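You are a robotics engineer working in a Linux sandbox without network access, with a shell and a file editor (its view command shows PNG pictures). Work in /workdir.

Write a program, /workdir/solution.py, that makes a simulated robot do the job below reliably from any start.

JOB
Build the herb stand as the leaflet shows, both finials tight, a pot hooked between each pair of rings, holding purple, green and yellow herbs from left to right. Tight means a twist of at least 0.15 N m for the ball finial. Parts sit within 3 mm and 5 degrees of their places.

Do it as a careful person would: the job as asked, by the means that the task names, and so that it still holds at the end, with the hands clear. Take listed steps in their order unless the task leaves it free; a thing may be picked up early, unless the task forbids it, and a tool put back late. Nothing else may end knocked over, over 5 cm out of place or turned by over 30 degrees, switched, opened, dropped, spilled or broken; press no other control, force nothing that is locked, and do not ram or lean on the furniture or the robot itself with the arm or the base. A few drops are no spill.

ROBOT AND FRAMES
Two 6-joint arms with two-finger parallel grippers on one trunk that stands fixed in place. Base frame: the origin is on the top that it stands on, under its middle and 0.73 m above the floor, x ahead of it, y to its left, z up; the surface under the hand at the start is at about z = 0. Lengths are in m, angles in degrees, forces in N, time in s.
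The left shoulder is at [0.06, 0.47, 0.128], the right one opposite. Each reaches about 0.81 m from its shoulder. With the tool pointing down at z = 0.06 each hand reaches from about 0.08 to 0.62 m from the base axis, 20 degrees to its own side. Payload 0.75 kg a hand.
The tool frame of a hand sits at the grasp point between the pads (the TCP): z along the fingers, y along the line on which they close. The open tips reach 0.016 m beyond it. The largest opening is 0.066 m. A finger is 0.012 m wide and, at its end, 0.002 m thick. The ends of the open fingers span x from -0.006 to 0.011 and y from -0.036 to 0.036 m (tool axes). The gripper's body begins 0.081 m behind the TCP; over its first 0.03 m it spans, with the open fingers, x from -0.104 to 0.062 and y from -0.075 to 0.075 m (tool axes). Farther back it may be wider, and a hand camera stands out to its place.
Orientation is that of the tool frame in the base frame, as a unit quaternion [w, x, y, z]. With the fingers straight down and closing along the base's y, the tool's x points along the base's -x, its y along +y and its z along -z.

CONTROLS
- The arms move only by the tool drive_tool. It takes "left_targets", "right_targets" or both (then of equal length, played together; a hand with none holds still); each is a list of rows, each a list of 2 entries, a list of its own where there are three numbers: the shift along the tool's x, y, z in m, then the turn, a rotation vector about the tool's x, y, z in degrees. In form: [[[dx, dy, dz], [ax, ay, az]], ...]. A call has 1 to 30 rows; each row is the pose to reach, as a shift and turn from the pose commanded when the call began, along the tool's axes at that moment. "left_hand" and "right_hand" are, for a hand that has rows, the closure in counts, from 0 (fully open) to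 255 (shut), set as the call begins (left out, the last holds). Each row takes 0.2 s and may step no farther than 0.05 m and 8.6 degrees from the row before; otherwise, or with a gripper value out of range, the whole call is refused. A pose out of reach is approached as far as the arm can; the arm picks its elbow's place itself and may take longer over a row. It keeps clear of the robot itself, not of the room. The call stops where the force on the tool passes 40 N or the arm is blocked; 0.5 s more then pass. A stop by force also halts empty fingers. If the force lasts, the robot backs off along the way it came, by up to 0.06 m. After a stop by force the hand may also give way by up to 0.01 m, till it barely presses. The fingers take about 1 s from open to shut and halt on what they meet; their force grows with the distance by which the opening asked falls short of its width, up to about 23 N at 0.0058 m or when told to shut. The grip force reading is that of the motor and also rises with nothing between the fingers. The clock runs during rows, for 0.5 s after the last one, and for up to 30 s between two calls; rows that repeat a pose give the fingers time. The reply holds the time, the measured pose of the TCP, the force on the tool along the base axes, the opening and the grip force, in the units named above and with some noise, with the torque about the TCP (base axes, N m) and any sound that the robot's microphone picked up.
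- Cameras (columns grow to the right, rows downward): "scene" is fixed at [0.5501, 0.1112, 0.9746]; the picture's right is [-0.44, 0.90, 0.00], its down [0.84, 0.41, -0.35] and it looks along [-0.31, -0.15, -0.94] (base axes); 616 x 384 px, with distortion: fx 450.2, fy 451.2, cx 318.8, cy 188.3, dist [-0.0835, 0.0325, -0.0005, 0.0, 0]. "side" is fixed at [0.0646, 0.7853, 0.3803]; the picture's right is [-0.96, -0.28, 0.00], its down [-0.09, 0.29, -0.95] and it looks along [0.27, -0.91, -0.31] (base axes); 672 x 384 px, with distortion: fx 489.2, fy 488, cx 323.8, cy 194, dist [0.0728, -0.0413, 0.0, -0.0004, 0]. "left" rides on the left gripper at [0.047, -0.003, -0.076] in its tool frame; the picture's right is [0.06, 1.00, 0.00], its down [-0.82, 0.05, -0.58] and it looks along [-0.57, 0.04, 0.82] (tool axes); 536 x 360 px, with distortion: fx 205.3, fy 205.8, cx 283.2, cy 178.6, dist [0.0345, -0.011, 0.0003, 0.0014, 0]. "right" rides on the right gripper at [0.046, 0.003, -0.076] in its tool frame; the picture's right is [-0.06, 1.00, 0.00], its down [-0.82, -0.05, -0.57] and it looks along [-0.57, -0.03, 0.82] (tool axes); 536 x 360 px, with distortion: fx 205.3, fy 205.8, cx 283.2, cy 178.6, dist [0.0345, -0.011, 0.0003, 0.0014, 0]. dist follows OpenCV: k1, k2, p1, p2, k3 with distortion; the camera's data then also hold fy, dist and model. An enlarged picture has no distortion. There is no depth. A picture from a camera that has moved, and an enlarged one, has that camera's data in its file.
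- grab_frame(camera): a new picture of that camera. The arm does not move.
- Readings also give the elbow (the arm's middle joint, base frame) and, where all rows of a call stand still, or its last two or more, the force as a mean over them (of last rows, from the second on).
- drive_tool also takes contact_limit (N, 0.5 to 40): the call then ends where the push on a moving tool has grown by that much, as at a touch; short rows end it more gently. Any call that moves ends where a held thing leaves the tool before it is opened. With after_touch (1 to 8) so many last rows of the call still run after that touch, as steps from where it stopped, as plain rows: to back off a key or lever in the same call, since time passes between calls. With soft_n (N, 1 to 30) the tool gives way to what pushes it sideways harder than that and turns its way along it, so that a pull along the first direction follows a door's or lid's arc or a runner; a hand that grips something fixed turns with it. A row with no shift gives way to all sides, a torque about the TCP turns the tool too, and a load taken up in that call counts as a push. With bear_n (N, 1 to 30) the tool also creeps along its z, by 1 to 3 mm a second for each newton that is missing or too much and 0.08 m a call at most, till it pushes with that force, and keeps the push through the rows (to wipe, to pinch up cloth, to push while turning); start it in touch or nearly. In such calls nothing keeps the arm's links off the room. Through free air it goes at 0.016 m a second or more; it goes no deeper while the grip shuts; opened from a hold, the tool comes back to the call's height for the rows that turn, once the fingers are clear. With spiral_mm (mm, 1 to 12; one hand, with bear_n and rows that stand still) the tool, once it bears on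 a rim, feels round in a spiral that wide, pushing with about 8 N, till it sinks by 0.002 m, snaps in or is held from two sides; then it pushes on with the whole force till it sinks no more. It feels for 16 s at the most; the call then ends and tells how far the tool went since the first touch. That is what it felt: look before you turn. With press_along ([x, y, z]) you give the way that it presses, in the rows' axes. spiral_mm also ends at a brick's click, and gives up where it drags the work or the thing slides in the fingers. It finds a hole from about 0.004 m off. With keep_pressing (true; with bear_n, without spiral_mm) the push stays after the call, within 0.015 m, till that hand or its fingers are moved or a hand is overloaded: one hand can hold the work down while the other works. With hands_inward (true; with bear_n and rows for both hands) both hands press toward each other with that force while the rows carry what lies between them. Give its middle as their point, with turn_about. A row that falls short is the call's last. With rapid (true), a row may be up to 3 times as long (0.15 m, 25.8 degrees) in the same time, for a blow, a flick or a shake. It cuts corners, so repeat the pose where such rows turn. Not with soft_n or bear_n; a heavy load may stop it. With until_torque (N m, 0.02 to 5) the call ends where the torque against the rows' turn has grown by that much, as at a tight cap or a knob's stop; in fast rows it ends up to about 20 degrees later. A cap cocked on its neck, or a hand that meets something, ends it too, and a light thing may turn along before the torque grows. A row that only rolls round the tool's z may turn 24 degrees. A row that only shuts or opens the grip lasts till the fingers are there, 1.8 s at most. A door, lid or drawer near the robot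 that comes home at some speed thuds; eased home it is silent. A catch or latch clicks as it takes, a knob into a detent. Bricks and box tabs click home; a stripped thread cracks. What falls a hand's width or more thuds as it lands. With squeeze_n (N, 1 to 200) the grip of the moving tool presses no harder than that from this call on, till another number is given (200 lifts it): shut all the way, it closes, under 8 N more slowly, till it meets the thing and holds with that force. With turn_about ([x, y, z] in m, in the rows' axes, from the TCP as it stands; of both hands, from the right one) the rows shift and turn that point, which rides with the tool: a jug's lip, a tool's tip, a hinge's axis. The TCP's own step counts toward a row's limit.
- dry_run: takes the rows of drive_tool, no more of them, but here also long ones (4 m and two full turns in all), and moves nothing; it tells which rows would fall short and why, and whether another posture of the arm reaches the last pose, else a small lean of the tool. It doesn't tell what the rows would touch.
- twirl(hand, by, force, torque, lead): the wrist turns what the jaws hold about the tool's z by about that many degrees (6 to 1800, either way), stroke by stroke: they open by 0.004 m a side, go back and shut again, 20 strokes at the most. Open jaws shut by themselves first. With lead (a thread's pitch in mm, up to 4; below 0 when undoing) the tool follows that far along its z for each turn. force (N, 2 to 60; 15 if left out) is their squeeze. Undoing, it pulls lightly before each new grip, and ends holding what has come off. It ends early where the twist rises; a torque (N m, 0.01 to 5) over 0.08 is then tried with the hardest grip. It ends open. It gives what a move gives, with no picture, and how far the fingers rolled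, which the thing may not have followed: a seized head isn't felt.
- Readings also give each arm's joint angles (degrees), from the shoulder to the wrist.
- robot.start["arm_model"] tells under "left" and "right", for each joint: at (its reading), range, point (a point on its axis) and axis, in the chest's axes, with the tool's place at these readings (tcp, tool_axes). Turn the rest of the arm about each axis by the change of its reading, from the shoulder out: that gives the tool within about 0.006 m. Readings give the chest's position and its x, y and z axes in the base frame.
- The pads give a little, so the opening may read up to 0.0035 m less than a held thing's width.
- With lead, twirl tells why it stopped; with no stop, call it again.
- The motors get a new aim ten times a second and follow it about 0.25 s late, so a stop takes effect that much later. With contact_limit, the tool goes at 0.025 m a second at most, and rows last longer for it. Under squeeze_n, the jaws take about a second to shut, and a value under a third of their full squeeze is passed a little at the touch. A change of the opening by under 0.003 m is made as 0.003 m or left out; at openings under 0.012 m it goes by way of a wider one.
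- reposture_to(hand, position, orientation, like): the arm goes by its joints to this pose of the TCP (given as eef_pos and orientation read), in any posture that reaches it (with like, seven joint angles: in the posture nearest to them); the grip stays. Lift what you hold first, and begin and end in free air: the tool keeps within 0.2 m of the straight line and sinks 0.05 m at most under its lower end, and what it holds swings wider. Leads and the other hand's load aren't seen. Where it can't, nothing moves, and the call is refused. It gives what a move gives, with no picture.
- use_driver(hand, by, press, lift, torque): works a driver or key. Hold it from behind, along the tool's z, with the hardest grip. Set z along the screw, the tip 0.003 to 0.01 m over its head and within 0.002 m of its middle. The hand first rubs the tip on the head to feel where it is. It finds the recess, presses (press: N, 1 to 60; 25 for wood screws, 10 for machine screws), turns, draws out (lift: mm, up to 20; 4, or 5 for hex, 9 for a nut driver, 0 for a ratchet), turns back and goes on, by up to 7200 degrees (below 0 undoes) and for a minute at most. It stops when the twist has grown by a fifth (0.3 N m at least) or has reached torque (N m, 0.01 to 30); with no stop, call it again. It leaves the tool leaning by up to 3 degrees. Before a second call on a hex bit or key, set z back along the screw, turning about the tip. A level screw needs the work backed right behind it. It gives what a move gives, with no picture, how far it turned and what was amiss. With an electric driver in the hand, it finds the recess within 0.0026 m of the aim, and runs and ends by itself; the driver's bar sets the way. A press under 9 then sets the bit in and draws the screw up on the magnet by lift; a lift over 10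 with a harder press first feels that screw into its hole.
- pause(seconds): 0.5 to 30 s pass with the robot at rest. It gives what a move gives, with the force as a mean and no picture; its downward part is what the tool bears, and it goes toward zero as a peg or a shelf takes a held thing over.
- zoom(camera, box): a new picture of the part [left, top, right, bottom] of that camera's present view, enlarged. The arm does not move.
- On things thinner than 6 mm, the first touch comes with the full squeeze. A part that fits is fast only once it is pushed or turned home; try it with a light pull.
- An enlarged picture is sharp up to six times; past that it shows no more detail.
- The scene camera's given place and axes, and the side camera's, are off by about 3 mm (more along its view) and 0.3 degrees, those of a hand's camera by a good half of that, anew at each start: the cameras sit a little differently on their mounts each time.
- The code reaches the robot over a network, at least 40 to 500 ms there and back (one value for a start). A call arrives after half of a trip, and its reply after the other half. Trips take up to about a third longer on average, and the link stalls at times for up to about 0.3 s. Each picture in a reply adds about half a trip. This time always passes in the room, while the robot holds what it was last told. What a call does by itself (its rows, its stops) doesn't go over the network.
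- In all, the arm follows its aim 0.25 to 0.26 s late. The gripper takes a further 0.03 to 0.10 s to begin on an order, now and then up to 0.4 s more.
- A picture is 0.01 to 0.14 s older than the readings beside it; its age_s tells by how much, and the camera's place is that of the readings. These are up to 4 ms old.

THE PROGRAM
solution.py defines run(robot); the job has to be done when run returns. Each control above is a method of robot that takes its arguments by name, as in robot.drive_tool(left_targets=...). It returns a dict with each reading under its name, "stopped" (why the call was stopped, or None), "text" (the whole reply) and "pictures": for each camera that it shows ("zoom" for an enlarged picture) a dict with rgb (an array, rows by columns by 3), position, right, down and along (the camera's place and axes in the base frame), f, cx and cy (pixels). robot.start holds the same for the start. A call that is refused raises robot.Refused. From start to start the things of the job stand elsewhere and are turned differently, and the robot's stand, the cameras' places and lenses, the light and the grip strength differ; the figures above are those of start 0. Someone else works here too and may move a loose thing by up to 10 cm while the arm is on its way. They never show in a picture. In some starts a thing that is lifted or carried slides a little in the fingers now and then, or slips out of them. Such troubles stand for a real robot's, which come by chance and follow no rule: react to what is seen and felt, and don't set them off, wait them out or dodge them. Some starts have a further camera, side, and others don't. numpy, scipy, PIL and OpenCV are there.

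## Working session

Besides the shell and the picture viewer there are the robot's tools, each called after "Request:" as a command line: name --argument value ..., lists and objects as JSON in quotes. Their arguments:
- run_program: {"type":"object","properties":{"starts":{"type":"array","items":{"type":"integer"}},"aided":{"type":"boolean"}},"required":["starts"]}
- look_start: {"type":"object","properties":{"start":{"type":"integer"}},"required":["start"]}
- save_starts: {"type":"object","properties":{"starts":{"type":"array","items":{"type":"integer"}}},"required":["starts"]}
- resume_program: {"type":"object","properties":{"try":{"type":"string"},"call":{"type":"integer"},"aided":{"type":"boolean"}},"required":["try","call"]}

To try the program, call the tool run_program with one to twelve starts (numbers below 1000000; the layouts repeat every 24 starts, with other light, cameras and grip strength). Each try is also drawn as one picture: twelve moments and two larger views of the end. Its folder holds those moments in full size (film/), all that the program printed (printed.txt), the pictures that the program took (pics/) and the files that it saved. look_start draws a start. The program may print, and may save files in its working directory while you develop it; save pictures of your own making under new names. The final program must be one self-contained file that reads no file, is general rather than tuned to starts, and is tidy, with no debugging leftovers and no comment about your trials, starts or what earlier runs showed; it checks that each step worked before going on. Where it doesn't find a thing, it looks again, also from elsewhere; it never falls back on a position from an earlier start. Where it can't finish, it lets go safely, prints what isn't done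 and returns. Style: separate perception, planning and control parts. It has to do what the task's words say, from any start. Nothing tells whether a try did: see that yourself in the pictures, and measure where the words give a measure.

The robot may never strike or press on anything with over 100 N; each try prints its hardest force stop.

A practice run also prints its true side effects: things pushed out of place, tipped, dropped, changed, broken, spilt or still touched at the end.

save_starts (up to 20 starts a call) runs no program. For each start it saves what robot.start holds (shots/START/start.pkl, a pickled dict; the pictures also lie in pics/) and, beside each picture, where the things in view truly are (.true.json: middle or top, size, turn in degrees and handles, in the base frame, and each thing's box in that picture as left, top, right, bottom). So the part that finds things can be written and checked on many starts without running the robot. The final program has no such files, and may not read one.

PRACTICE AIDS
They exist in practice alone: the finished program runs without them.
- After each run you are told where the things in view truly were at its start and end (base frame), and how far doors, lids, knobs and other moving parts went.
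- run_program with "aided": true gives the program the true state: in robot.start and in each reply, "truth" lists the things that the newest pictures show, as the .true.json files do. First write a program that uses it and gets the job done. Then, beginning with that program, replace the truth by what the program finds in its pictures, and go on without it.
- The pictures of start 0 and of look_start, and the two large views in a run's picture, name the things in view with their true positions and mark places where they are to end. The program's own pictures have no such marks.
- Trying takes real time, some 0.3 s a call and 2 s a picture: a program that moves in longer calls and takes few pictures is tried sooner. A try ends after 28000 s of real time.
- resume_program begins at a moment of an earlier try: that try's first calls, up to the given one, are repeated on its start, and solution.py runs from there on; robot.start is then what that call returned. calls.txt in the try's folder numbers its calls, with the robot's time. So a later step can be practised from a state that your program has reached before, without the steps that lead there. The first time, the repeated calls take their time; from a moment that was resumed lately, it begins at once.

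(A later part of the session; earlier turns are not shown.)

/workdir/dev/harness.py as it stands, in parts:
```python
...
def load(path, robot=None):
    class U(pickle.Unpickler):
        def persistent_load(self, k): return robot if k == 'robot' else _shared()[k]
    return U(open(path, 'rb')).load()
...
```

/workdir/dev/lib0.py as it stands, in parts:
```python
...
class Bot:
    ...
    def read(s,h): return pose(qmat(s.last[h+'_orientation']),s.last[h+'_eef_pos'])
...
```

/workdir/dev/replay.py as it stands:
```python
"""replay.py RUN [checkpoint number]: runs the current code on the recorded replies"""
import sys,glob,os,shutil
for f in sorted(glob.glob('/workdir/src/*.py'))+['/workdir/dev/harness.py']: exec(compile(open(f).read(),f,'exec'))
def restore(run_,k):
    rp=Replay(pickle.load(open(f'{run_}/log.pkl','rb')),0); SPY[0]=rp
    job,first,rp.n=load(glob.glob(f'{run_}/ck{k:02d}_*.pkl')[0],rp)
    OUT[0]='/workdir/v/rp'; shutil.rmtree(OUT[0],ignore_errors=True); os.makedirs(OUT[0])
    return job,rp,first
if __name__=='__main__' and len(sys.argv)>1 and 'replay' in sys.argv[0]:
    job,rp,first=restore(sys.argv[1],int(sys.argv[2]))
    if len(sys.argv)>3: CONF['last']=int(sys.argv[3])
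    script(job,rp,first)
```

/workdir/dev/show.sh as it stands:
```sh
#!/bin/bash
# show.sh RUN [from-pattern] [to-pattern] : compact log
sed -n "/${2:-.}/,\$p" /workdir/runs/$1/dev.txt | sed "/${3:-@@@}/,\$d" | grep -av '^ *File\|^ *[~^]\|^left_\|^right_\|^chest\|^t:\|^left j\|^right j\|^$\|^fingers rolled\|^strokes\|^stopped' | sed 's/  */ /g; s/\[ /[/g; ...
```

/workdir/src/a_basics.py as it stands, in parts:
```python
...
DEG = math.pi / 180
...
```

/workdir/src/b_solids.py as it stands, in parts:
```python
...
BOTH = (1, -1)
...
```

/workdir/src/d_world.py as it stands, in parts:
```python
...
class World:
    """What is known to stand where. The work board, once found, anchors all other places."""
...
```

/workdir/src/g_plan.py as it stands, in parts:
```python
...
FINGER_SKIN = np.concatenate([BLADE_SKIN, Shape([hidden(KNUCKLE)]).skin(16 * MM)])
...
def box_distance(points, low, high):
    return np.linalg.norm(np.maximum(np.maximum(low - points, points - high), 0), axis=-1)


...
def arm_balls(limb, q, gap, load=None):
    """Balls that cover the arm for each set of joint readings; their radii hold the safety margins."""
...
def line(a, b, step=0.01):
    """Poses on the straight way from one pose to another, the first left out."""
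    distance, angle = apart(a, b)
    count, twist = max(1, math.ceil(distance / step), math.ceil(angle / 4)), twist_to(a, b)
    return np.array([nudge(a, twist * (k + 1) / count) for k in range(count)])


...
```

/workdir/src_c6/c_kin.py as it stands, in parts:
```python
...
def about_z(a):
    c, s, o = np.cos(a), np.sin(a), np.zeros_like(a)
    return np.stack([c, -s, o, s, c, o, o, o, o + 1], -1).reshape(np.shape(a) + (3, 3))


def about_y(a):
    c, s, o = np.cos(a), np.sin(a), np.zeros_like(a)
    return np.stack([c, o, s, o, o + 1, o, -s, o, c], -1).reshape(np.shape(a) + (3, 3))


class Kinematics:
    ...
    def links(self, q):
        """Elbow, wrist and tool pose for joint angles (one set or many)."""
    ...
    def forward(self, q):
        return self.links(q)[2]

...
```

```bash
cd /workdir && cat > dev/t36.py <<'E'
import pickle,sys,glob,re,numpy as np,collections
from scipy.optimize import least_squares
for f in sorted(glob.glob('/workdir/src/*.py')): exec(compile(open(f).read(),f,'exec'))
np.set_printoptions(linewidth=200,suppress=True,precision=1)
start=pickle.load(open('/workdir/shots/0/start.pkl','rb'))
w=World(start); limb=w.limbs['right']; kin=limb.kin
B,FREE=pickle.load(open('/workdir/v/selfb.pkl','rb'))
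el,wr,T=kin.links(B); sh=kin.shoulder
def segdist(p,a,b):
    d=b-a; t=np.clip(np.sum((p-a)*d,-1)/np.sum(d*d,-1),0,1); return np.linalg.norm(p-a-t[...,None]*d,axis=-1)
for z in (0.017,0,-0.04,-0.08,-0.12,-0.16,-0.2):
    p=T[:,:3,3]+z*T[:,:3,2]
    for n,d in (('base',segdist(p,sh*[1,1,0],sh)),('upper',segdist(p,sh,el)),('sh',np.linalg.norm(p-sh,axis=1))): print(z,n,np.percentile(d*1000,[0,10,50,90,100]),end=' ')
    print()
zs=np.linspace(0.017,-0.2,30); P=T[:,None,:3,3]+zs[None,:,None]*T[:,None,:3,2]
d=segdist(P,sh*[1,1,0],sh); print('axis-base',np.percentile(d.min(1)*1000,[0,10,50,90,100]))
print('q3',np.percentile(B[:,2],[0,10,50,90,100]),'free q3',np.percentile(FREE[:,2],[0,10,50,90,100]))
A=np.c_[np.ones(len(B)),B[:,1],B[:,4],B[:,3],np.abs(B[:,3]),np.cos(B[:,5]*DEG),np.cos(2*B[:,5]*DEG)]; c=np.linalg.lstsq(A,B[:,2],rcond=None)[0]; print(np.round(c,3).tolist(),np.std(A@c-B[:,2]))
o=np.argsort(B[:,4]); print(B[o][::12])
E
python3 dev/t36.py
```

```text
0.017 base [ 45.5  75.2 123.  163.4 208.9] 0.017 upper [ 45.6  79.5 140.2 199.8 245.4] 0.017 sh [ 45.6  79.6 140.2 199.8 245.4] 
0 base [ 56.3  84.4 128.7 163.9 207. ] 0 upper [ 56.3  84.4 138.3 191.7 236. ] 0 sh [ 56.3  84.5 138.3 191.7 236. ] 
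-0.04 base [ 89.  107.5 141.8 171.  203.4] -0.04 upper [ 81.5 104.9 146.8 182.4 217.4] -0.04 sh [ 89.  107.5 147.1 182.4 217.4] 
-0.08 base [111.7 133.2 159.4 183.6 201. ] -0.08 upper [101.1 126.8 158.4 185.9 206.4] -0.08 sh [111.7 133.2 159.7 186.4 206.4] 
-0.12 base [132.4 159.3 181.3 203.8 228.8] -0.12 upper [123.9 154.  175.  196.3 215.5] -0.12 sh [132.4 159.3 181.4 204.2 228.8] 
-0.16 base [158.5 178.8 209.4 233.2 265.3] -0.16 upper [150.6 173.8 196.5 215.4 233.9] -0.16 sh [158.5 178.8 209.4 233.2 265.3] 
-0.2 base [171.1 202.9 239.8 268.9 302.7] -0.2 upper [162.4 189.3 218.  238.6 259.7] -0.2 sh [171.1 202.9 239.8 268.9 302.7] 
axis-base [ 45.5  75.2 121.5 161.2 199.9]
q3 [131.3 138.6 144.6 152.1 158.5] free q3 [137.  139.9 146.2 151.9 160.1]
[152.047, -0.226, -0.172, 0.013, 0.253, -0.358, -0.383] 2.6833501556754453
[[  56.8  -25.2  158.5  -30.4   39.4 -163.9]
 [  48.5   -5.5  150.5  -20.    50.5  -18.1]
 [  52.   -22.1  151.4   -1.6   55.4   39.7]
 [  27.1   -6.5  147.6  -18.2   57.6  152.8]
 [  28.4  -29.6  151.6  -19.3   60.5  -69.4]
 [   0.7  -13.7  154.4   31.9   63.   -79.5]
 [   7.9   -5.8  146.9   26.2   65.6 -170.1]
 [  29.6  -17.1  146.8  -23.    69.4  -22.1]
 [  19.3  -11.   141.1   -1.9   72.7  -66.2]
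 [  13.1  -21.6  144.1   -3.9   76.5 -134.9]
 [  39.2  -18.9  144.5   21.1   78.5   11.3]
 [  38.3  -10.5  141.4   18.7   80.2   30.7]
 [  37.2  -34.5  147.9    9.9   82.1 -106.6]
 [  21.4  -18.3  144.    15.2   84.9  -48.3]
 [  32.1   -2.4  133.8  -10.    87.9  -55.7]
 [   7.2   -3.8  139.8   18.6   90.   143.4]
 [  38.3  -24.2  143.    11.7   92.4 -109.7]
 [  11.2   -3.   136.3    9.8   94.    23. ]
 [   6.   -15.9  142.6  -16.7   95.4  124.4]
 [  14.1   -2.9  137.     2.8   96.8  -93. ]
 [   6.9    3.2  140.5   17.2   98.8   70.3]
 [  31.6   -7.4  140.1   -3.9  100.5  -13.2]
 [  45.1   -6.2  148.5  -31.7  101.8 -104.9]
 [  35.5  -19.5  143.3  -10.6  103.5  123.2]
 [  44.   -17.   141.6    9.9  105.9  -27.3]
 [  17.3   -2.4  146.6  -29.7  109.7 -148.1]]
```

```bash
cd /workdir && cat >> dev/t36.py <<'E'
print('----')
Q=B*DEG; waist=about_z(kin.sense*Q[:,0]); upper=waist@about_y(Q[:,1]+kin.crook); fore=waist@about_y(Q[:,1]+Q[:,2])
rng=np.random.default_rng(0)
for name,R in (('world',np.broadcast_to(np.eye(3),waist.shape)),('waist',waist),('upper',upper)):
    res=[]
    def f(x):
        zs=np.linspace(x[0],x[1],20); P=T[:,None,:3,3]+zs[None,:,None]*T[:,None,:3,2]
        a=sh+R@np.array([x[2],0,x[3]]); b=sh+R@np.array([x[4],0,x[5]])
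        return (segdist(P,a[:,None],b[:,None]).min(1)-x[6])*1000
    for _ in range(12):
        x0=np.r_[rng.uniform(-.08,.02),rng.uniform(-.2,-.08),rng.uniform(-.1,.1,4),.1]
        s=least_squares(f,x0,loss='soft_l1',f_scale=3,bounds=([-.3]*6+[.03],[.3]*7)); res.append((s.cost,np.std(s.fun),s.x))
    res.sort(key=lambda r:r[0]); print(name,[(round(c),round(sd,1),x*1000) for c,sd,x in res[:2]])
E
python3 dev/t36.py | sed -n '/----/,$p'
```

```text
----
world [(6331, np.float64(11.6), array([ -44. ,  -45.2,   12.5, -238. ,    7.8, -104.1,  169.6])), (6331, np.float64(11.6), array([ -44. ,  -46.7,   12.1, -228.9,    7.8, -104.1,  169.6]))]
waist [(5653, np.float64(10.5), array([ -70.9, -282.7,  107. ,  -34.6,   -8.3,   76.9,   75.3])), (5653, np.float64(10.5), array([ -70.3, -300. ,  105.7,  -35.9,  -28.2,   93.6,   76.4]))]
upper [(0, np.float64(0.0), array([-199.8, -199.8, -156.1,  188.3,    6.1,  300. ,  291.6])), (0, np.float64(0.0), array([-199.8, -199.8, -191.3,  164.1,    6.1,  300. ,  291.6]))]
```

```bash
cd /workdir && cat > dev/t37.py <<'E'
import pickle,sys,glob,re,numpy as np,collections
for f in sorted(glob.glob('/workdir/src/*.py')): exec(compile(open(f).read(),f,'exec'))
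start=pickle.load(open('/workdir/shots/0/start.pkl','rb'))
w=World(start); limb=w.limbs['right']; kin=limb.kin
B,FREE=pickle.load(open('/workdir/v/selfb.pkl','rb')); sh=kin.shoulder
im=np.full((700,1500,3),255,np.uint8); nf=2*len(FINGER_SKIN)
for Q,alpha in ((np.r_[B,FREE],1),):
    P,r=arm_balls(limb,Q,0.066); P=P[:,:-6]-sh; Qr=Q*DEG; waist=about_z(kin.sense*Qr[:,0]); upper=waist@about_y(Qr[:,1])
    for k,R in enumerate((waist,upper)):
        L=np.einsum('nki,nij->nkj',P,R)
        for sel,col in ((np.s_[nf:],(0,0,255)),(np.s_[:nf],(255,0,0))):
            l=L[:,sel].reshape(-1,3); l=l[np.abs(l[:,1])<0.025]
            u=(l[:,0]*2000+50+500*k).astype(int); v=(450-l[:,2]*2000).astype(int); ok=(u>500*k)&(u<500*k+499)&(v>0)&(v<699); im[v[ok],u[ok]]=col
        cv2.circle(im,(50+500*k,450),4,(0,0,0),-1)
        for g in range(0,250,50): cv2.line(im,(50+500*k+2*g,690),(50+500*k+2*g,699),(0,0,0),2)
    L=np.einsum('nki,nij->nkj',P,waist)
    for sel,col in ((np.s_[nf:],(0,0,255)),(np.s_[:nf],(255,0,0))):
        l=L[:,sel].reshape(-1,3); l=l[np.abs(l[:,2])<0.04]
        u=(l[:,0]*2000+1100).astype(int); v=(350-l[:,1]*2000).astype(int); ok=(u>1000)&(u<1499)&(v>0)&(v<699); im[v[ok],u[ok]]=col
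    cv2.circle(im,(1100,350),4,(0,0,0),-1)
cv2.imwrite('/workdir/v/m.png',im)
E
rm -f v/m.png; python3 dev/t37.py
```

```text
(no output)
```

View /workdir/v/m.png

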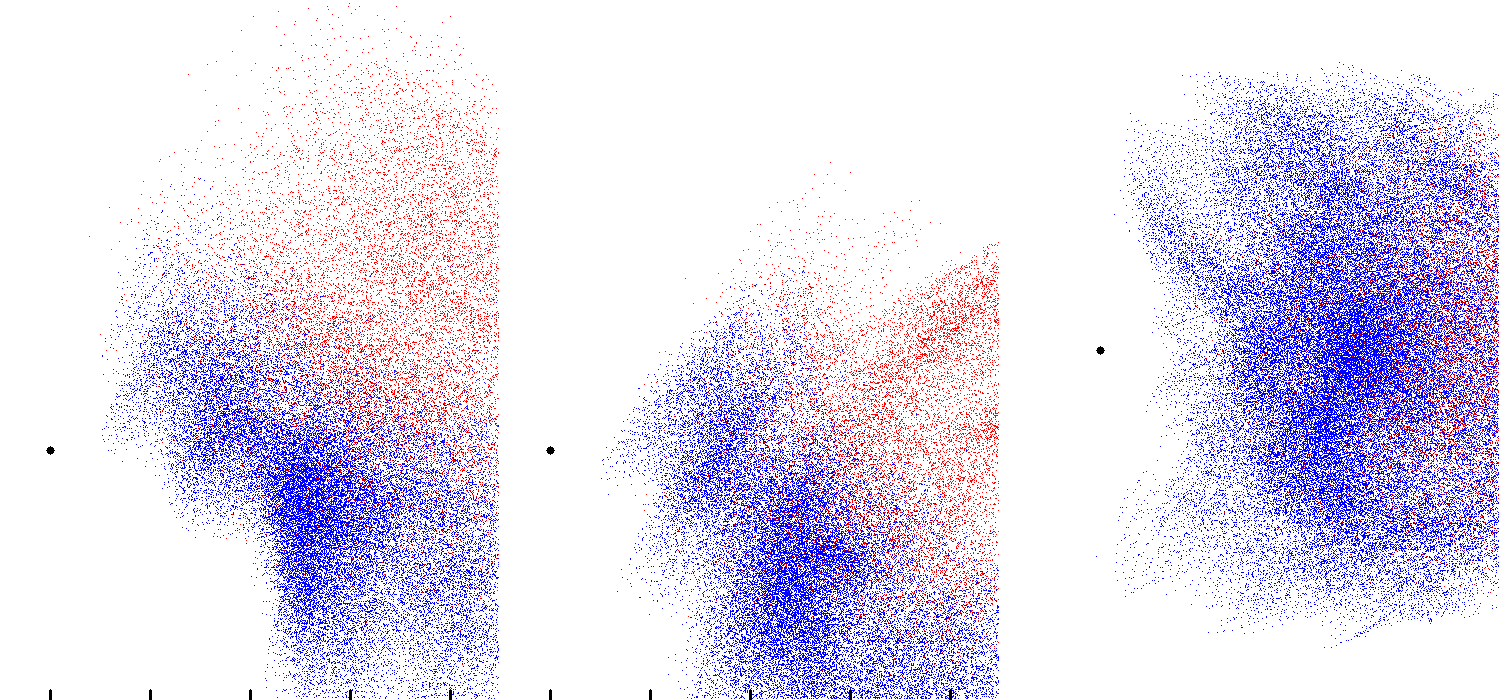

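```bash
cd /workdir && cat > dev/t38.py <<'E'
import pickle,sys,glob,re,numpy as np,collections
from scipy.optimize import least_squares
for f in sorted(glob.glob('/workdir/src/*.py')): exec(compile(open(f).read(),f,'exec'))
np.set_printoptions(linewidth=200,suppress=True,precision=1)
start=pickle.load(open('/workdir/shots/0/start.pkl','rb'))
w=World(start); limb=w.limbs['right']; kin=limb.kin
B,FREE=pickle.load(open('/workdir/v/selfb.pkl','rb')); sh=kin.shoulder
P,r=arm_balls(limb,B,0.066); P=P[:,:-6]-sh*[1,1,0]; nf=2*len(FINGER_SKIN)
im=np.full((600,600,3),255,np.uint8)
l=P.reshape(-1,3); l=l[(l[:,2]<0.07)&(l[:,2]>0.0)]; u=(l[:,0]*2000+100).astype(int); v=(400-l[:,1]*2000).astype(int); ok=(u>0)&(u<599)&(v>0)&(v<599); im[v[ok],u[ok]]=0
cv2.circle(im,(100,400),220,(0,0,255),1); cv2.imwrite('/workdir/v/m.png',im)
def cyl(x,P): return box_distance(np.stack([np.linalg.norm(P[...,:2],axis=-1),P[...,2]],-1),np.array([-1,-1]),x[:2]).min(1)-x[2]
def bx(x,P): return box_distance(P,np.array([-1,-x[3],-1]),np.array([x[0],x[3],x[1]])).min(1)-x[2]
for f,x0 in ((cyl,[.09,.06,.02]),(bx,[.09,.06,.02,.09])):
    s=least_squares(lambda x:f(x,P)*1000,x0,loss='cauchy',f_scale=3); print(s.x*1000,np.percentile(s.fun,[0,5,25,50,75,95,100]))
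    o=np.argsort(-s.fun)[:60:6]; print(np.c_[B[o],s.fun[o]])
E
rm -f v/m.png; python3 dev/t38.py
```

```text
[76.8 61.5 38.1] [-17.2 -10.9  -3.7   0.5   5.1  19.3  50.7]
[[  43.8  -19.6  140.3  -21.1  111.4  137.5   50.7]
 [   3.2  -26.1  138.4   -3.   111.   -91.2   29.8]
 [   0.5  -19.5  140.3  -13.7  108.3  118.8   21.2]
 [  25.8  -27.4  149.5   31.2  100.4 -160.3   17.2]
 [  32.3    0.5  140.1  -13.6  110.7  145.6   13.6]
 [  53.4  -12.7  147.4  -12.9   58.   -91.2   11.1]
 [  35.6  -14.   142.8   17.1  109.   145.3   10.8]
 [   6.   -15.9  142.6  -16.7   95.4  124.4    9.7]
 [  20.1  -25.5  149.9  -34.3   80.5  -12.2    8.8]
 [  59.4  -10.8  150.6   31.8   83.6  -94.2    8.2]]
[39.6 48.8 71.7 28.9] [-28.6 -17.9  -4.6  -0.2   4.1  11.6  39.8]
[[  43.8  -19.6  140.3  -21.1  111.4  137.5   39.8]
 [  50.   -32.6  144.8   21.9  104.2 -142.1   18.9]
 [  12.1   -9.2  140.8  -12.4  108.9  -30.9   12.6]
 [  54.1   -2.1  138.    11.7  105.1   69.    10.9]
 [  36.7   -5.4  145.5   32.    89.    33.6    9.7]
 [  32.3    0.5  140.1  -13.6  110.7  145.6    8.6]
 [  25.7   -6.8  145.   -14.2   63.1  136.3    7.9]
 [  32.6  -24.3  148.8  -30.    90.8 -137.9    7.6]
 [  32.2  -15.6  147.6  -31.6   78.9  -27.1    7. ]
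 [  45.1   -6.2  148.5  -31.7  101.8 -104.9    6.4]]
```

View /workdir/v/m.png

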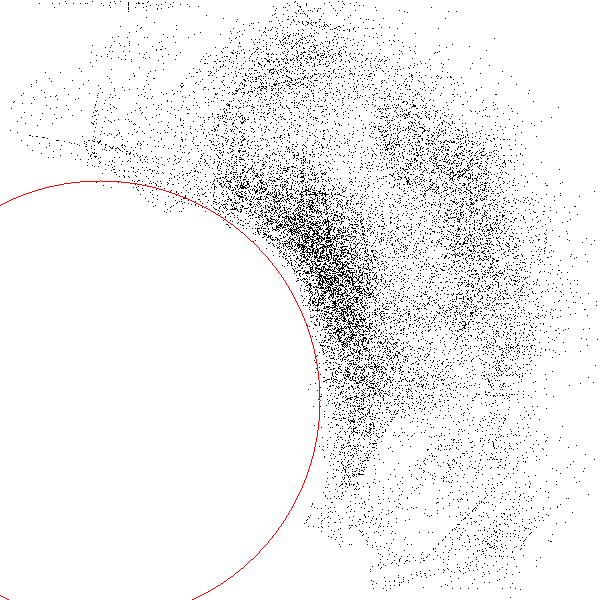

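```bash
cd /workdir && cat > dev/t39.py <<'E'
import pickle,sys,glob,re,numpy as np,collections
from scipy.optimize import least_squares
for f in sorted(glob.glob('/workdir/src/*.py')): exec(compile(open(f).read(),f,'exec'))
np.set_printoptions(linewidth=200,suppress=True,precision=1)
start=pickle.load(open('/workdir/shots/0/start.pkl','rb'))
w=World(start); limb=w.limbs['right']; kin=limb.kin
B,FREE=pickle.load(open('/workdir/v/selfb.pkl','rb')); sh=kin.shoulder
EV=np.array([[5.1,-25.1,145.7,21.8,75.4,-128.8],[25.1,-19.6,141.2,17.9,84.2,-143],[-8,-26.3,149.1,-5.4,59.6,-96.9],[43.4,-16.7,140.2,15.7,84,-155.2],[6.8,-25.1,146.8,22.4,72.4,-128.1]])
def dist(x,Q,mode):
    T=kin.forward(Q)
    if mode==0: pts=np.array([[0,0,x[2]],[0,0,(x[2]+x[3])/2],[0,0,x[3]]]); rad=np.array([x[4],(x[4]+x[5])/2,x[5]])
    if mode==1: pts=np.array([[0,s*x[6],x[2]] for s in BOTH]+[[0,s*x[7],x[3]] for s in BOTH]); rad=np.array([x[4]]*2+[x[5]]*2)
    P=pts@np.swapaxes(T[:,:3,:3],1,2)+T[:,None,:3,3]-sh*[1,1,0]
    return (box_distance(np.stack([np.linalg.norm(P[...,:2],axis=-1),P[...,2]],-1),np.array([-1,-1]),x[:2])-rad).min(1)*1000
rng=np.random.default_rng(0)
for mode in (0,1):
    res=[]
    for _ in range(10):
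        s=least_squares(lambda x:dist(x,B,mode),np.array([.06,.05,0,-.06,.06,.08,.03,.03])+rng.normal(0,.015,8),loss='cauchy',f_scale=2); res.append(s)
    s=min(res,key=lambda s:s.cost); print(s.x*1000,np.percentile(s.fun,[0,5,25,50,75,95,100]),dist(s.x,EV,mode), np.percentile(dist(s.x,FREE,mode),[0,5,25]))
    o=np.argsort(-s.fun)[:24:4]; print(np.c_[B[o],s.fun[o]])
E
python3 dev/t39.py
```

```text
[  60.2   55.2  -46.4 -177.6  113.3  161.6   49.6   44.2] [-42.3 -23.1  -7.9  -1.1   4.8  16.1  36. ] [12.1 15.1  5.8 13.8 10.4] [-28.7  -7.7   2.7]
[[  58.2  -28.4  141.8  -20.7  111.3  -91.8   36. ]
 [  11.5  -32.7  145.8   25.3  104.7 -151.3   23.6]
 [   0.5  -19.5  140.3  -13.7  108.3  118.8   19.7]
 [  25.2  -10.7  137.8    5.1   79.1   70.1   16.9]
 [  47.5  -15.3  138.8    0.9   80.   -69.9   15.7]
 [   0.7  -14.1  142.4  -24.6   79.7  146.9   14.4]]
[215.4 132.5  57.2 -60.3  -0.   -0.   45.4  38.5] [0. 0. 0. 0. 0. 0. 0.] [0. 0. 0. 0. 0.] [0. 0. 0.]
[[  40.2   -8.2  150.   -33.3   46.6 -127.7    0. ]
 [   4.8  -33.8  155.2   25.8   75.4  127.5    0. ]
 [  18.   -10.1  139.8    7.9   89.3  141.5    0. ]
 [  54.4  -28.3  150.   -15.4   62.6  148.9    0. ]
 [  20.1   -7.5  139.8   -8.9  102.6  152.     0. ]
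 [  46.7  -18.9  142.5    6.1   79.1  117.9    0. ]]
```

```bash
cd /workdir && python3 - <<'E'
import re
s=open('dev/t39.py').read()
s=s[:s.index('rng=np')]+'''
def d2(x,Q,mode):
    T=kin.forward(Q)
    if mode==0: pts=np.array([[0,0,x[2]],[0,0,x[3]]]); rad=np.array([.06,x[4]])
    if mode==1: pts=np.array([[x[7],s*x[5],x[2]] for s in BOTH]+[[0,s*x[6],x[3]] for s in BOTH]); rad=np.array([.04]*2+[x[4]]*2)
    P=pts@np.swapaxes(T[:,:3,:3],1,2)+T[:,None,:3,3]-sh*[1,1,0]
    return (box_distance(np.stack([np.linalg.norm(P[...,:2],axis=-1),P[...,2]],-1),np.array([-1,-1]),x[:2])-rad).min(1)*1000
rng=np.random.default_rng(0)
for mode in (0,1):
    res=[least_squares(lambda x:d2(x,B,mode),np.array([.06,.05,0,-.06,.06,.03,.03,0])+rng.normal(0,.01,8),loss='cauchy',f_scale=2) for _ in range(14)]
    s=min(res,key=lambda s:s.cost); print(s.x*1000,np.percentile(s.fun,[0,5,25,50,75,95,100]),d2(s.x,EV,mode), np.percentile(d2(s.x,FREE,mode),[0,5,25]))
    o=np.argsort(-s.fun)[:24:4]; print(np.c_[B[o],s.fun[o]])
'''
open('dev/t39.py','w').write(s)
E
python3 dev/t39.py
```

```text
[ 60.5  55.8   6.4 -47.3 113.4  22.6  32.5  10.3] [-42.3 -23.1  -7.8  -1.    5.1  16.5  36. ] [12.  15.1  5.6 13.8 10.2] [-29.1  -7.6   4.6]
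[[  58.2  -28.4  141.8  -20.7  111.3  -91.8   36. ]
 [  40.2   -8.2  150.   -33.3   46.6 -127.7   29. ]
 [  29.2   -3.6  134.     3.4   84.9  -96.8   20.2]
 [  16.7  -21.3  142.6  -20.   106.7  149.8   17.8]
 [  57.6  -18.   142.7  -16.5  111.3 -155.    16.4]
 [   4.7   -1.7  151.1   32.2   45.1   61.3   14.5]]
[ 92.6  77.2 -10.9 -68.3  63.4  30.4  28.8   2.4] [-18.2 -10.7  -4.2   0.2   3.8  20.9  49. ] [ 0.6  3.6  5.   2.7 -0.1] [-11.3  -3.4   8.4]
[[  43.8  -19.6  140.3  -21.1  111.4  137.5   49. ]
 [  58.2  -28.4  141.8  -20.7  111.3  -91.8   40.3]
 [  53.6  -30.2  143.5  -21.1  103.4   -4.3   33.9]
 [   6.3  -13.8  142.3  -16.   113.1   42.5   23.6]
 [  25.8  -27.4  149.5   31.2  100.4 -160.3   20.8]
 [  30.4  -18.9  144.8   21.6  104.    69.2   16.3]]
```

```bash
cd /workdir && grep -a -A14 Traceback runs/027_start25/dev.txt | cut -c1-160; cat ed.py; cat dev/smoke.py; W=170 dev/show.sh 027_start30 "step 10" "step 11" | head -24; cat > dev/t40.py <<'E'
import sys; sys.argv=['x']; exec(open('/workdir/dev/replay.py').read())
S=[]
for d in sorted(glob.glob('/workdir/runs/027_start*')):
    for k in range(1,12):
        g=glob.glob(f'{d}/ck{k:02d}_*.pkl')
        if g:
            job,_,_=load(g[0],None); S+=[a.sag for a in job.arms.values()]
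print(np.percentile(S,[0,5,50,95,100],axis=0))
E
python3 dev/t40.py
```

```text
Traceback (most recent call last):
  File "solution.py", line 2550, in run
    script(job, spy, first)
    ~~~~~~^^^^^^^^^^^^^^^^^
  File "<string>", line 26, in script
  File "solution.py", line 2388, in stand_back
    self.handler.set_aside(self.arms[hand])
    ~~~~~~~~~~~~~~~~~~~~~~^^^^^^^^^^^^^^^^^
  File "solution.py", line 2054, in set_aside
    return self.put_down(arm, place)
           ~~~~~~~~~~~~~^^^^^^^^^^^^
  File "solution.py", line 2016, in put_down
    part, at = arm.limb.held, self.turned_to_suit(arm, place)
                              ~~~~~~~~~~~~~~~~~~~^^^^^^^^^^^^
  File "solution.py", line 2010, in turned_to_suit
"""dev helper: rep(file, old, new) with a check"""
def rep(f, old, new, count=1):
    f = f if '/' in f else __import__('glob').glob(f'/workdir/src/{f}_*.py')[0]
    s = open(f).read()
    assert old in s, f'NOT FOUND in {f}: {old[:70]!r}'
    assert count != 1 or s.count(old) == 1, f'{s.count(old)} times in {f}: {old[:70]!r}'
    open(f, 'w').write(s.replace(old, new))
def between(f, a, b, new):
    f = f if '/' in f else __import__('glob').glob(f'/workdir/src/{f}_*.py')[0]
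    s = open(f).read(); i = s.index(a); j = len(s) if b is None else s.index(b, i + 1)
    open(f, 'w').write(s[:i] + new + s[j:])
"""smoke.py START [seed]: blind dry run of planning and code paths on a layout built from the truth; ideal arm, stub eyes"""
exec(open('/workdir/dev/replay.py').read().replace("if __name__","if 0 and __name__"))
exec(open('/workdir/dev/script.py').read()); OUT[0]='/tmp'
class Ideal(Spy):
    def __init__(s,start): s.start,s.n,s.t,s.truth,s.Refused,s.log=start,0,0,None,KeyError,[]; s.gap={h:.066 for h in HANDS}; s.width=None; s.T=0; s.strokes=0
    def drive_tool(s,**k):
        s.n+=1; P={}; r={'stopped':None,'text':''}
        for h,a in s.job.arms.items():
            if h+'_targets' in k:
                d,t=k[h+'_targets'][-1]; P[h]=nudge(a.command,np.r_[d,np.array(t)*DEG]); s.t+=.2*len(k[h+'_targets'])+.5
                if h+'_hand' in k: s.gap[h]=s.width if k[h+'_hand']==255 else .066*(1-k[h+'_hand']/255); s.T=0
                if t==[0,0,3] or np.allclose(t,[0,0,3]): s.T+=.06
                if 'until_torque' in k:
                    s.strokes+=1
                    if s.strokes%8==0: r['stopped']='torque'
            p=P.get(h,a.limb.read); x,y,z,w=Rotation.from_matrix(p[:3,:3]).as_quat()
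            r.update({h+'_eef_pos':p[:3,3],h+'_orientation':[w,x,y,z],h+'_finger_gap':s.gap[h],h+'_finger_force':0,h+'_ft_force':[0,0,0],h+'_torque':[0,0,s.T]})
        return r
def build(n,seed=None):
    st=pickle.load(open(f'/workdir/shots/{n}/start.pkl','rb')); rb=Ideal(st); SPY[0]=rb; job=rb.job=Job(rb); w=job.world
    T=json.load(open(f'/workdir/shots/{n}/pics/000_scene.true.json')); T=T if isinstance(T,list) else T['things']
    f=[t for t in T if 'foot' in t['name']][0]; w.board=Node(pose(np.array(f['centre'])*[1,1,0]),shape=BOARD); w.foot=Node(np.eye(4),None,w.board,FOOT)
    l=[t for t in T if t['name']=='leaflet']; w.leaflet=Node(pose(np.array(l[0]['centre'])*[1,1,0],turn(Z,l[0]['yaw']+90)),shape=LEAFLET) if l else None
    rng=np.random.default_rng(seed)
    for key,kind in (('post',POSTS),('plate',PLATES),('square rail',SQUARE_RAILS),('round rail',ROUND_RAILS),('finial',FINIALS),('pot',POTS),('bunch',HERBS)):
        for t in T:
            if key in t['name']:
                R=turn(Z,t['yaw']+90 if seed is None or kind not in (POTS,FINIALS,HERBS) else rng.uniform(0,360))@(kind.rests[1][:3,:3] if t['tilt']>45 else np.eye(3))
                p=Part(kind,pose(np.array(t['centre'])-R@kind.shape.middle,R)); p.colour=t['name'].split()[0] if kind is HERBS else None
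                c=p.middle; p.local[2,3]+=w.floor(c,kind)-apply(p.local,kind.shape.points)[:,2].min() if kind in (HERBS,FINIALS,POTS) else 0
                w.parts.append(p)
    if seed is not None:
        for p in w.parts:
            if p.kind in (POTS,FINIALS,HERBS):
                home=p.local
                for _ in range(30):
                    p.local=shifted(home,np.r_[rng.uniform(-.07,.07,2),0]); sk=apply(p.local,p.kind.skin); p.local[2,3]+=w.floor(p.middle,p.kind)-sk[:,2].min(); sk=apply(p.local,p.kind.skin)
                    if clearance(sk[None],0.,[b for b in w.things([p,w.table,w.board])])[0]>.02 and clearance(sk[None]+Z*.004,0.,[w.board])[0]>.002 and w.floor(p.middle,p.kind)<.01 and abs(p.middle[1])<.5: break
                else: p.local=home
    for a in job.arms.values(): a.FRICTION=np.full(6,1e-6)
    return job,rb
Eyes.look=lambda s,h,f=(),c=(),**k: list(f)
Eyes.follow_foot=lambda s,c: None
Eyes.presence=lambda s,c,p: 1.0
Scout.search=lambda s: None
_p0=Handler.seize
def _pick(s,arm,part,grasp): SPY[0].width=grasp.width-.001; return _p0(s,arm,part,grasp)
Handler.seize=_pick
def smoke(n,seed=None):
    job,rb=build(n,seed); so=sys.stdout; sys.stdout=io.StringIO(); t=time.time()
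    try: script(job,rb,1)
    except Exception: traceback.print_exc(file=sys.stdout)
    txt=sys.stdout.getvalue(); sys.stdout=so
    keep=[l[:150] for l in dict.fromkeys(txt.split("\n")) if l and (not l.startswith(('   ','===')) or 'watcher False' in l or 'File' in l) and not (l.endswith("'direct')") and 'spare 1.0' in l and not os.environ.get('V')) and l!='UNDONE ()']
    print(f'--- {n} {seed} cpu {time.time()-t:.0f} t {rb.t:.0f}', *keep, sep='\n', flush=True)
if 'smoke' in sys.argv[0]:
    for a in sys.argv[1:]: smoke(*map(int,a.split(':')))
=== step 10 pot at call 874 t 1122.9
 [876] foot [0.4 0.5 0. ] r[-0. -0. -0.1] scene says [-0. 0.5 0. ] r[-0. -0. -0.1] 0.98
ROUTE pot at [326. 280. 48.] tilt 2 spare 1.0: ('left', 31, 2.1, 'direct')
 [883] l d0.6/0.14 m 0.98 | pot 0.92/224 d1.7/1.1 E(-0.5 0.9 -0.4 t1/0)
 [886] l d0.3/0.12 m 0.99 | pot 0.96/75 d0.4/0.5 E(-0.4 1.2 -0.2 t0/0)
 settle 1.1/1.8 -> 0.70/0.0 in 1
 gripped 4.0 27.0
 [890] l d0.6/0.12 m 1.00 | pot 0.93/59 d0.4/3.8 E(-0.5 1.9 0.7 t4/5)
 watcher True [-1. -165. 144.]
 [896] l d0.3/0.04 r d0.4/0.12 m 0.96 | pot 0.80/256 d1.7/4.0 E(-1.2 1.1 0.4 t3/3) | rrail 0.83/232 d0.2/0.0
pot: the left arm can't reach that far
 [900] foot [0. 0.5 0. ] r[-0. -0. -0.1] scene says [0. 0.5 0. ] r[-0. -0. -0.1] 0.96
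ROUTE pot held [323. 418. 255.] tilt 11 spare 1.0: ('left', 31, 2.8, 'via [131. -139. 8.] tilt 0')
 [906] l d0.3/0.08 m 0.96 | pot 0.94/54 d0.7/1.5 E(0.1 1.0 0.4 t2/1)
 settle 6.3/6.6 -> 1.01/1.1 in 6
 sink 4.9 went 1.3 F [0.2, -6.3, 1.3]
 [916] l d0.3/0.11 m 0.95 | pot 0.93/123 d3.1/2.0 E(-0.8 1.1 0.4 t0/0)
 [918] foot [0.1 0.5 0. ] r[-0. -0. -0.1] scene says [0. 0.5 0. ] r[-0. -0. -0.1] 0.98
ROUTE pot at [142. -142. 49.] tilt 0 spare 1.0: ('right', 41, 0.0, 'direct')
 [925] r d0.7/0.20 m 0.99 | pot 0.83/248 d0.6/0.6 E(-0.5 1.3 0.0 t1/0)
 [929] r d1.0/0.18 m 0.94 | pot 0.80/93 d0.8/0.4 E(-0.2 1.0 0.6 t1/0)
 settle 3.9/7.1 -> 0.70/1.1 in 1
 gripped 3.0 26.7
 [933] r d1.0/0.18 m 0.83 | pot 0.83/70 d0.5/1.5 E(-0.0 1.0 0.6 t2/1)
[[-0.28 -1.6  -1.6  -1.19 -1.23 -1.27]
 [-0.19 -1.07 -0.94 -1.03 -0.55 -0.9 ]
 [ 0.4  -0.12 -0.21 -0.53  0.03  0.26]
 [ 1.14  0.66  0.83  0.44  0.41  1.3 ]
 [ 1.38  1.61  1.78  0.87  0.63  1.97]]
```

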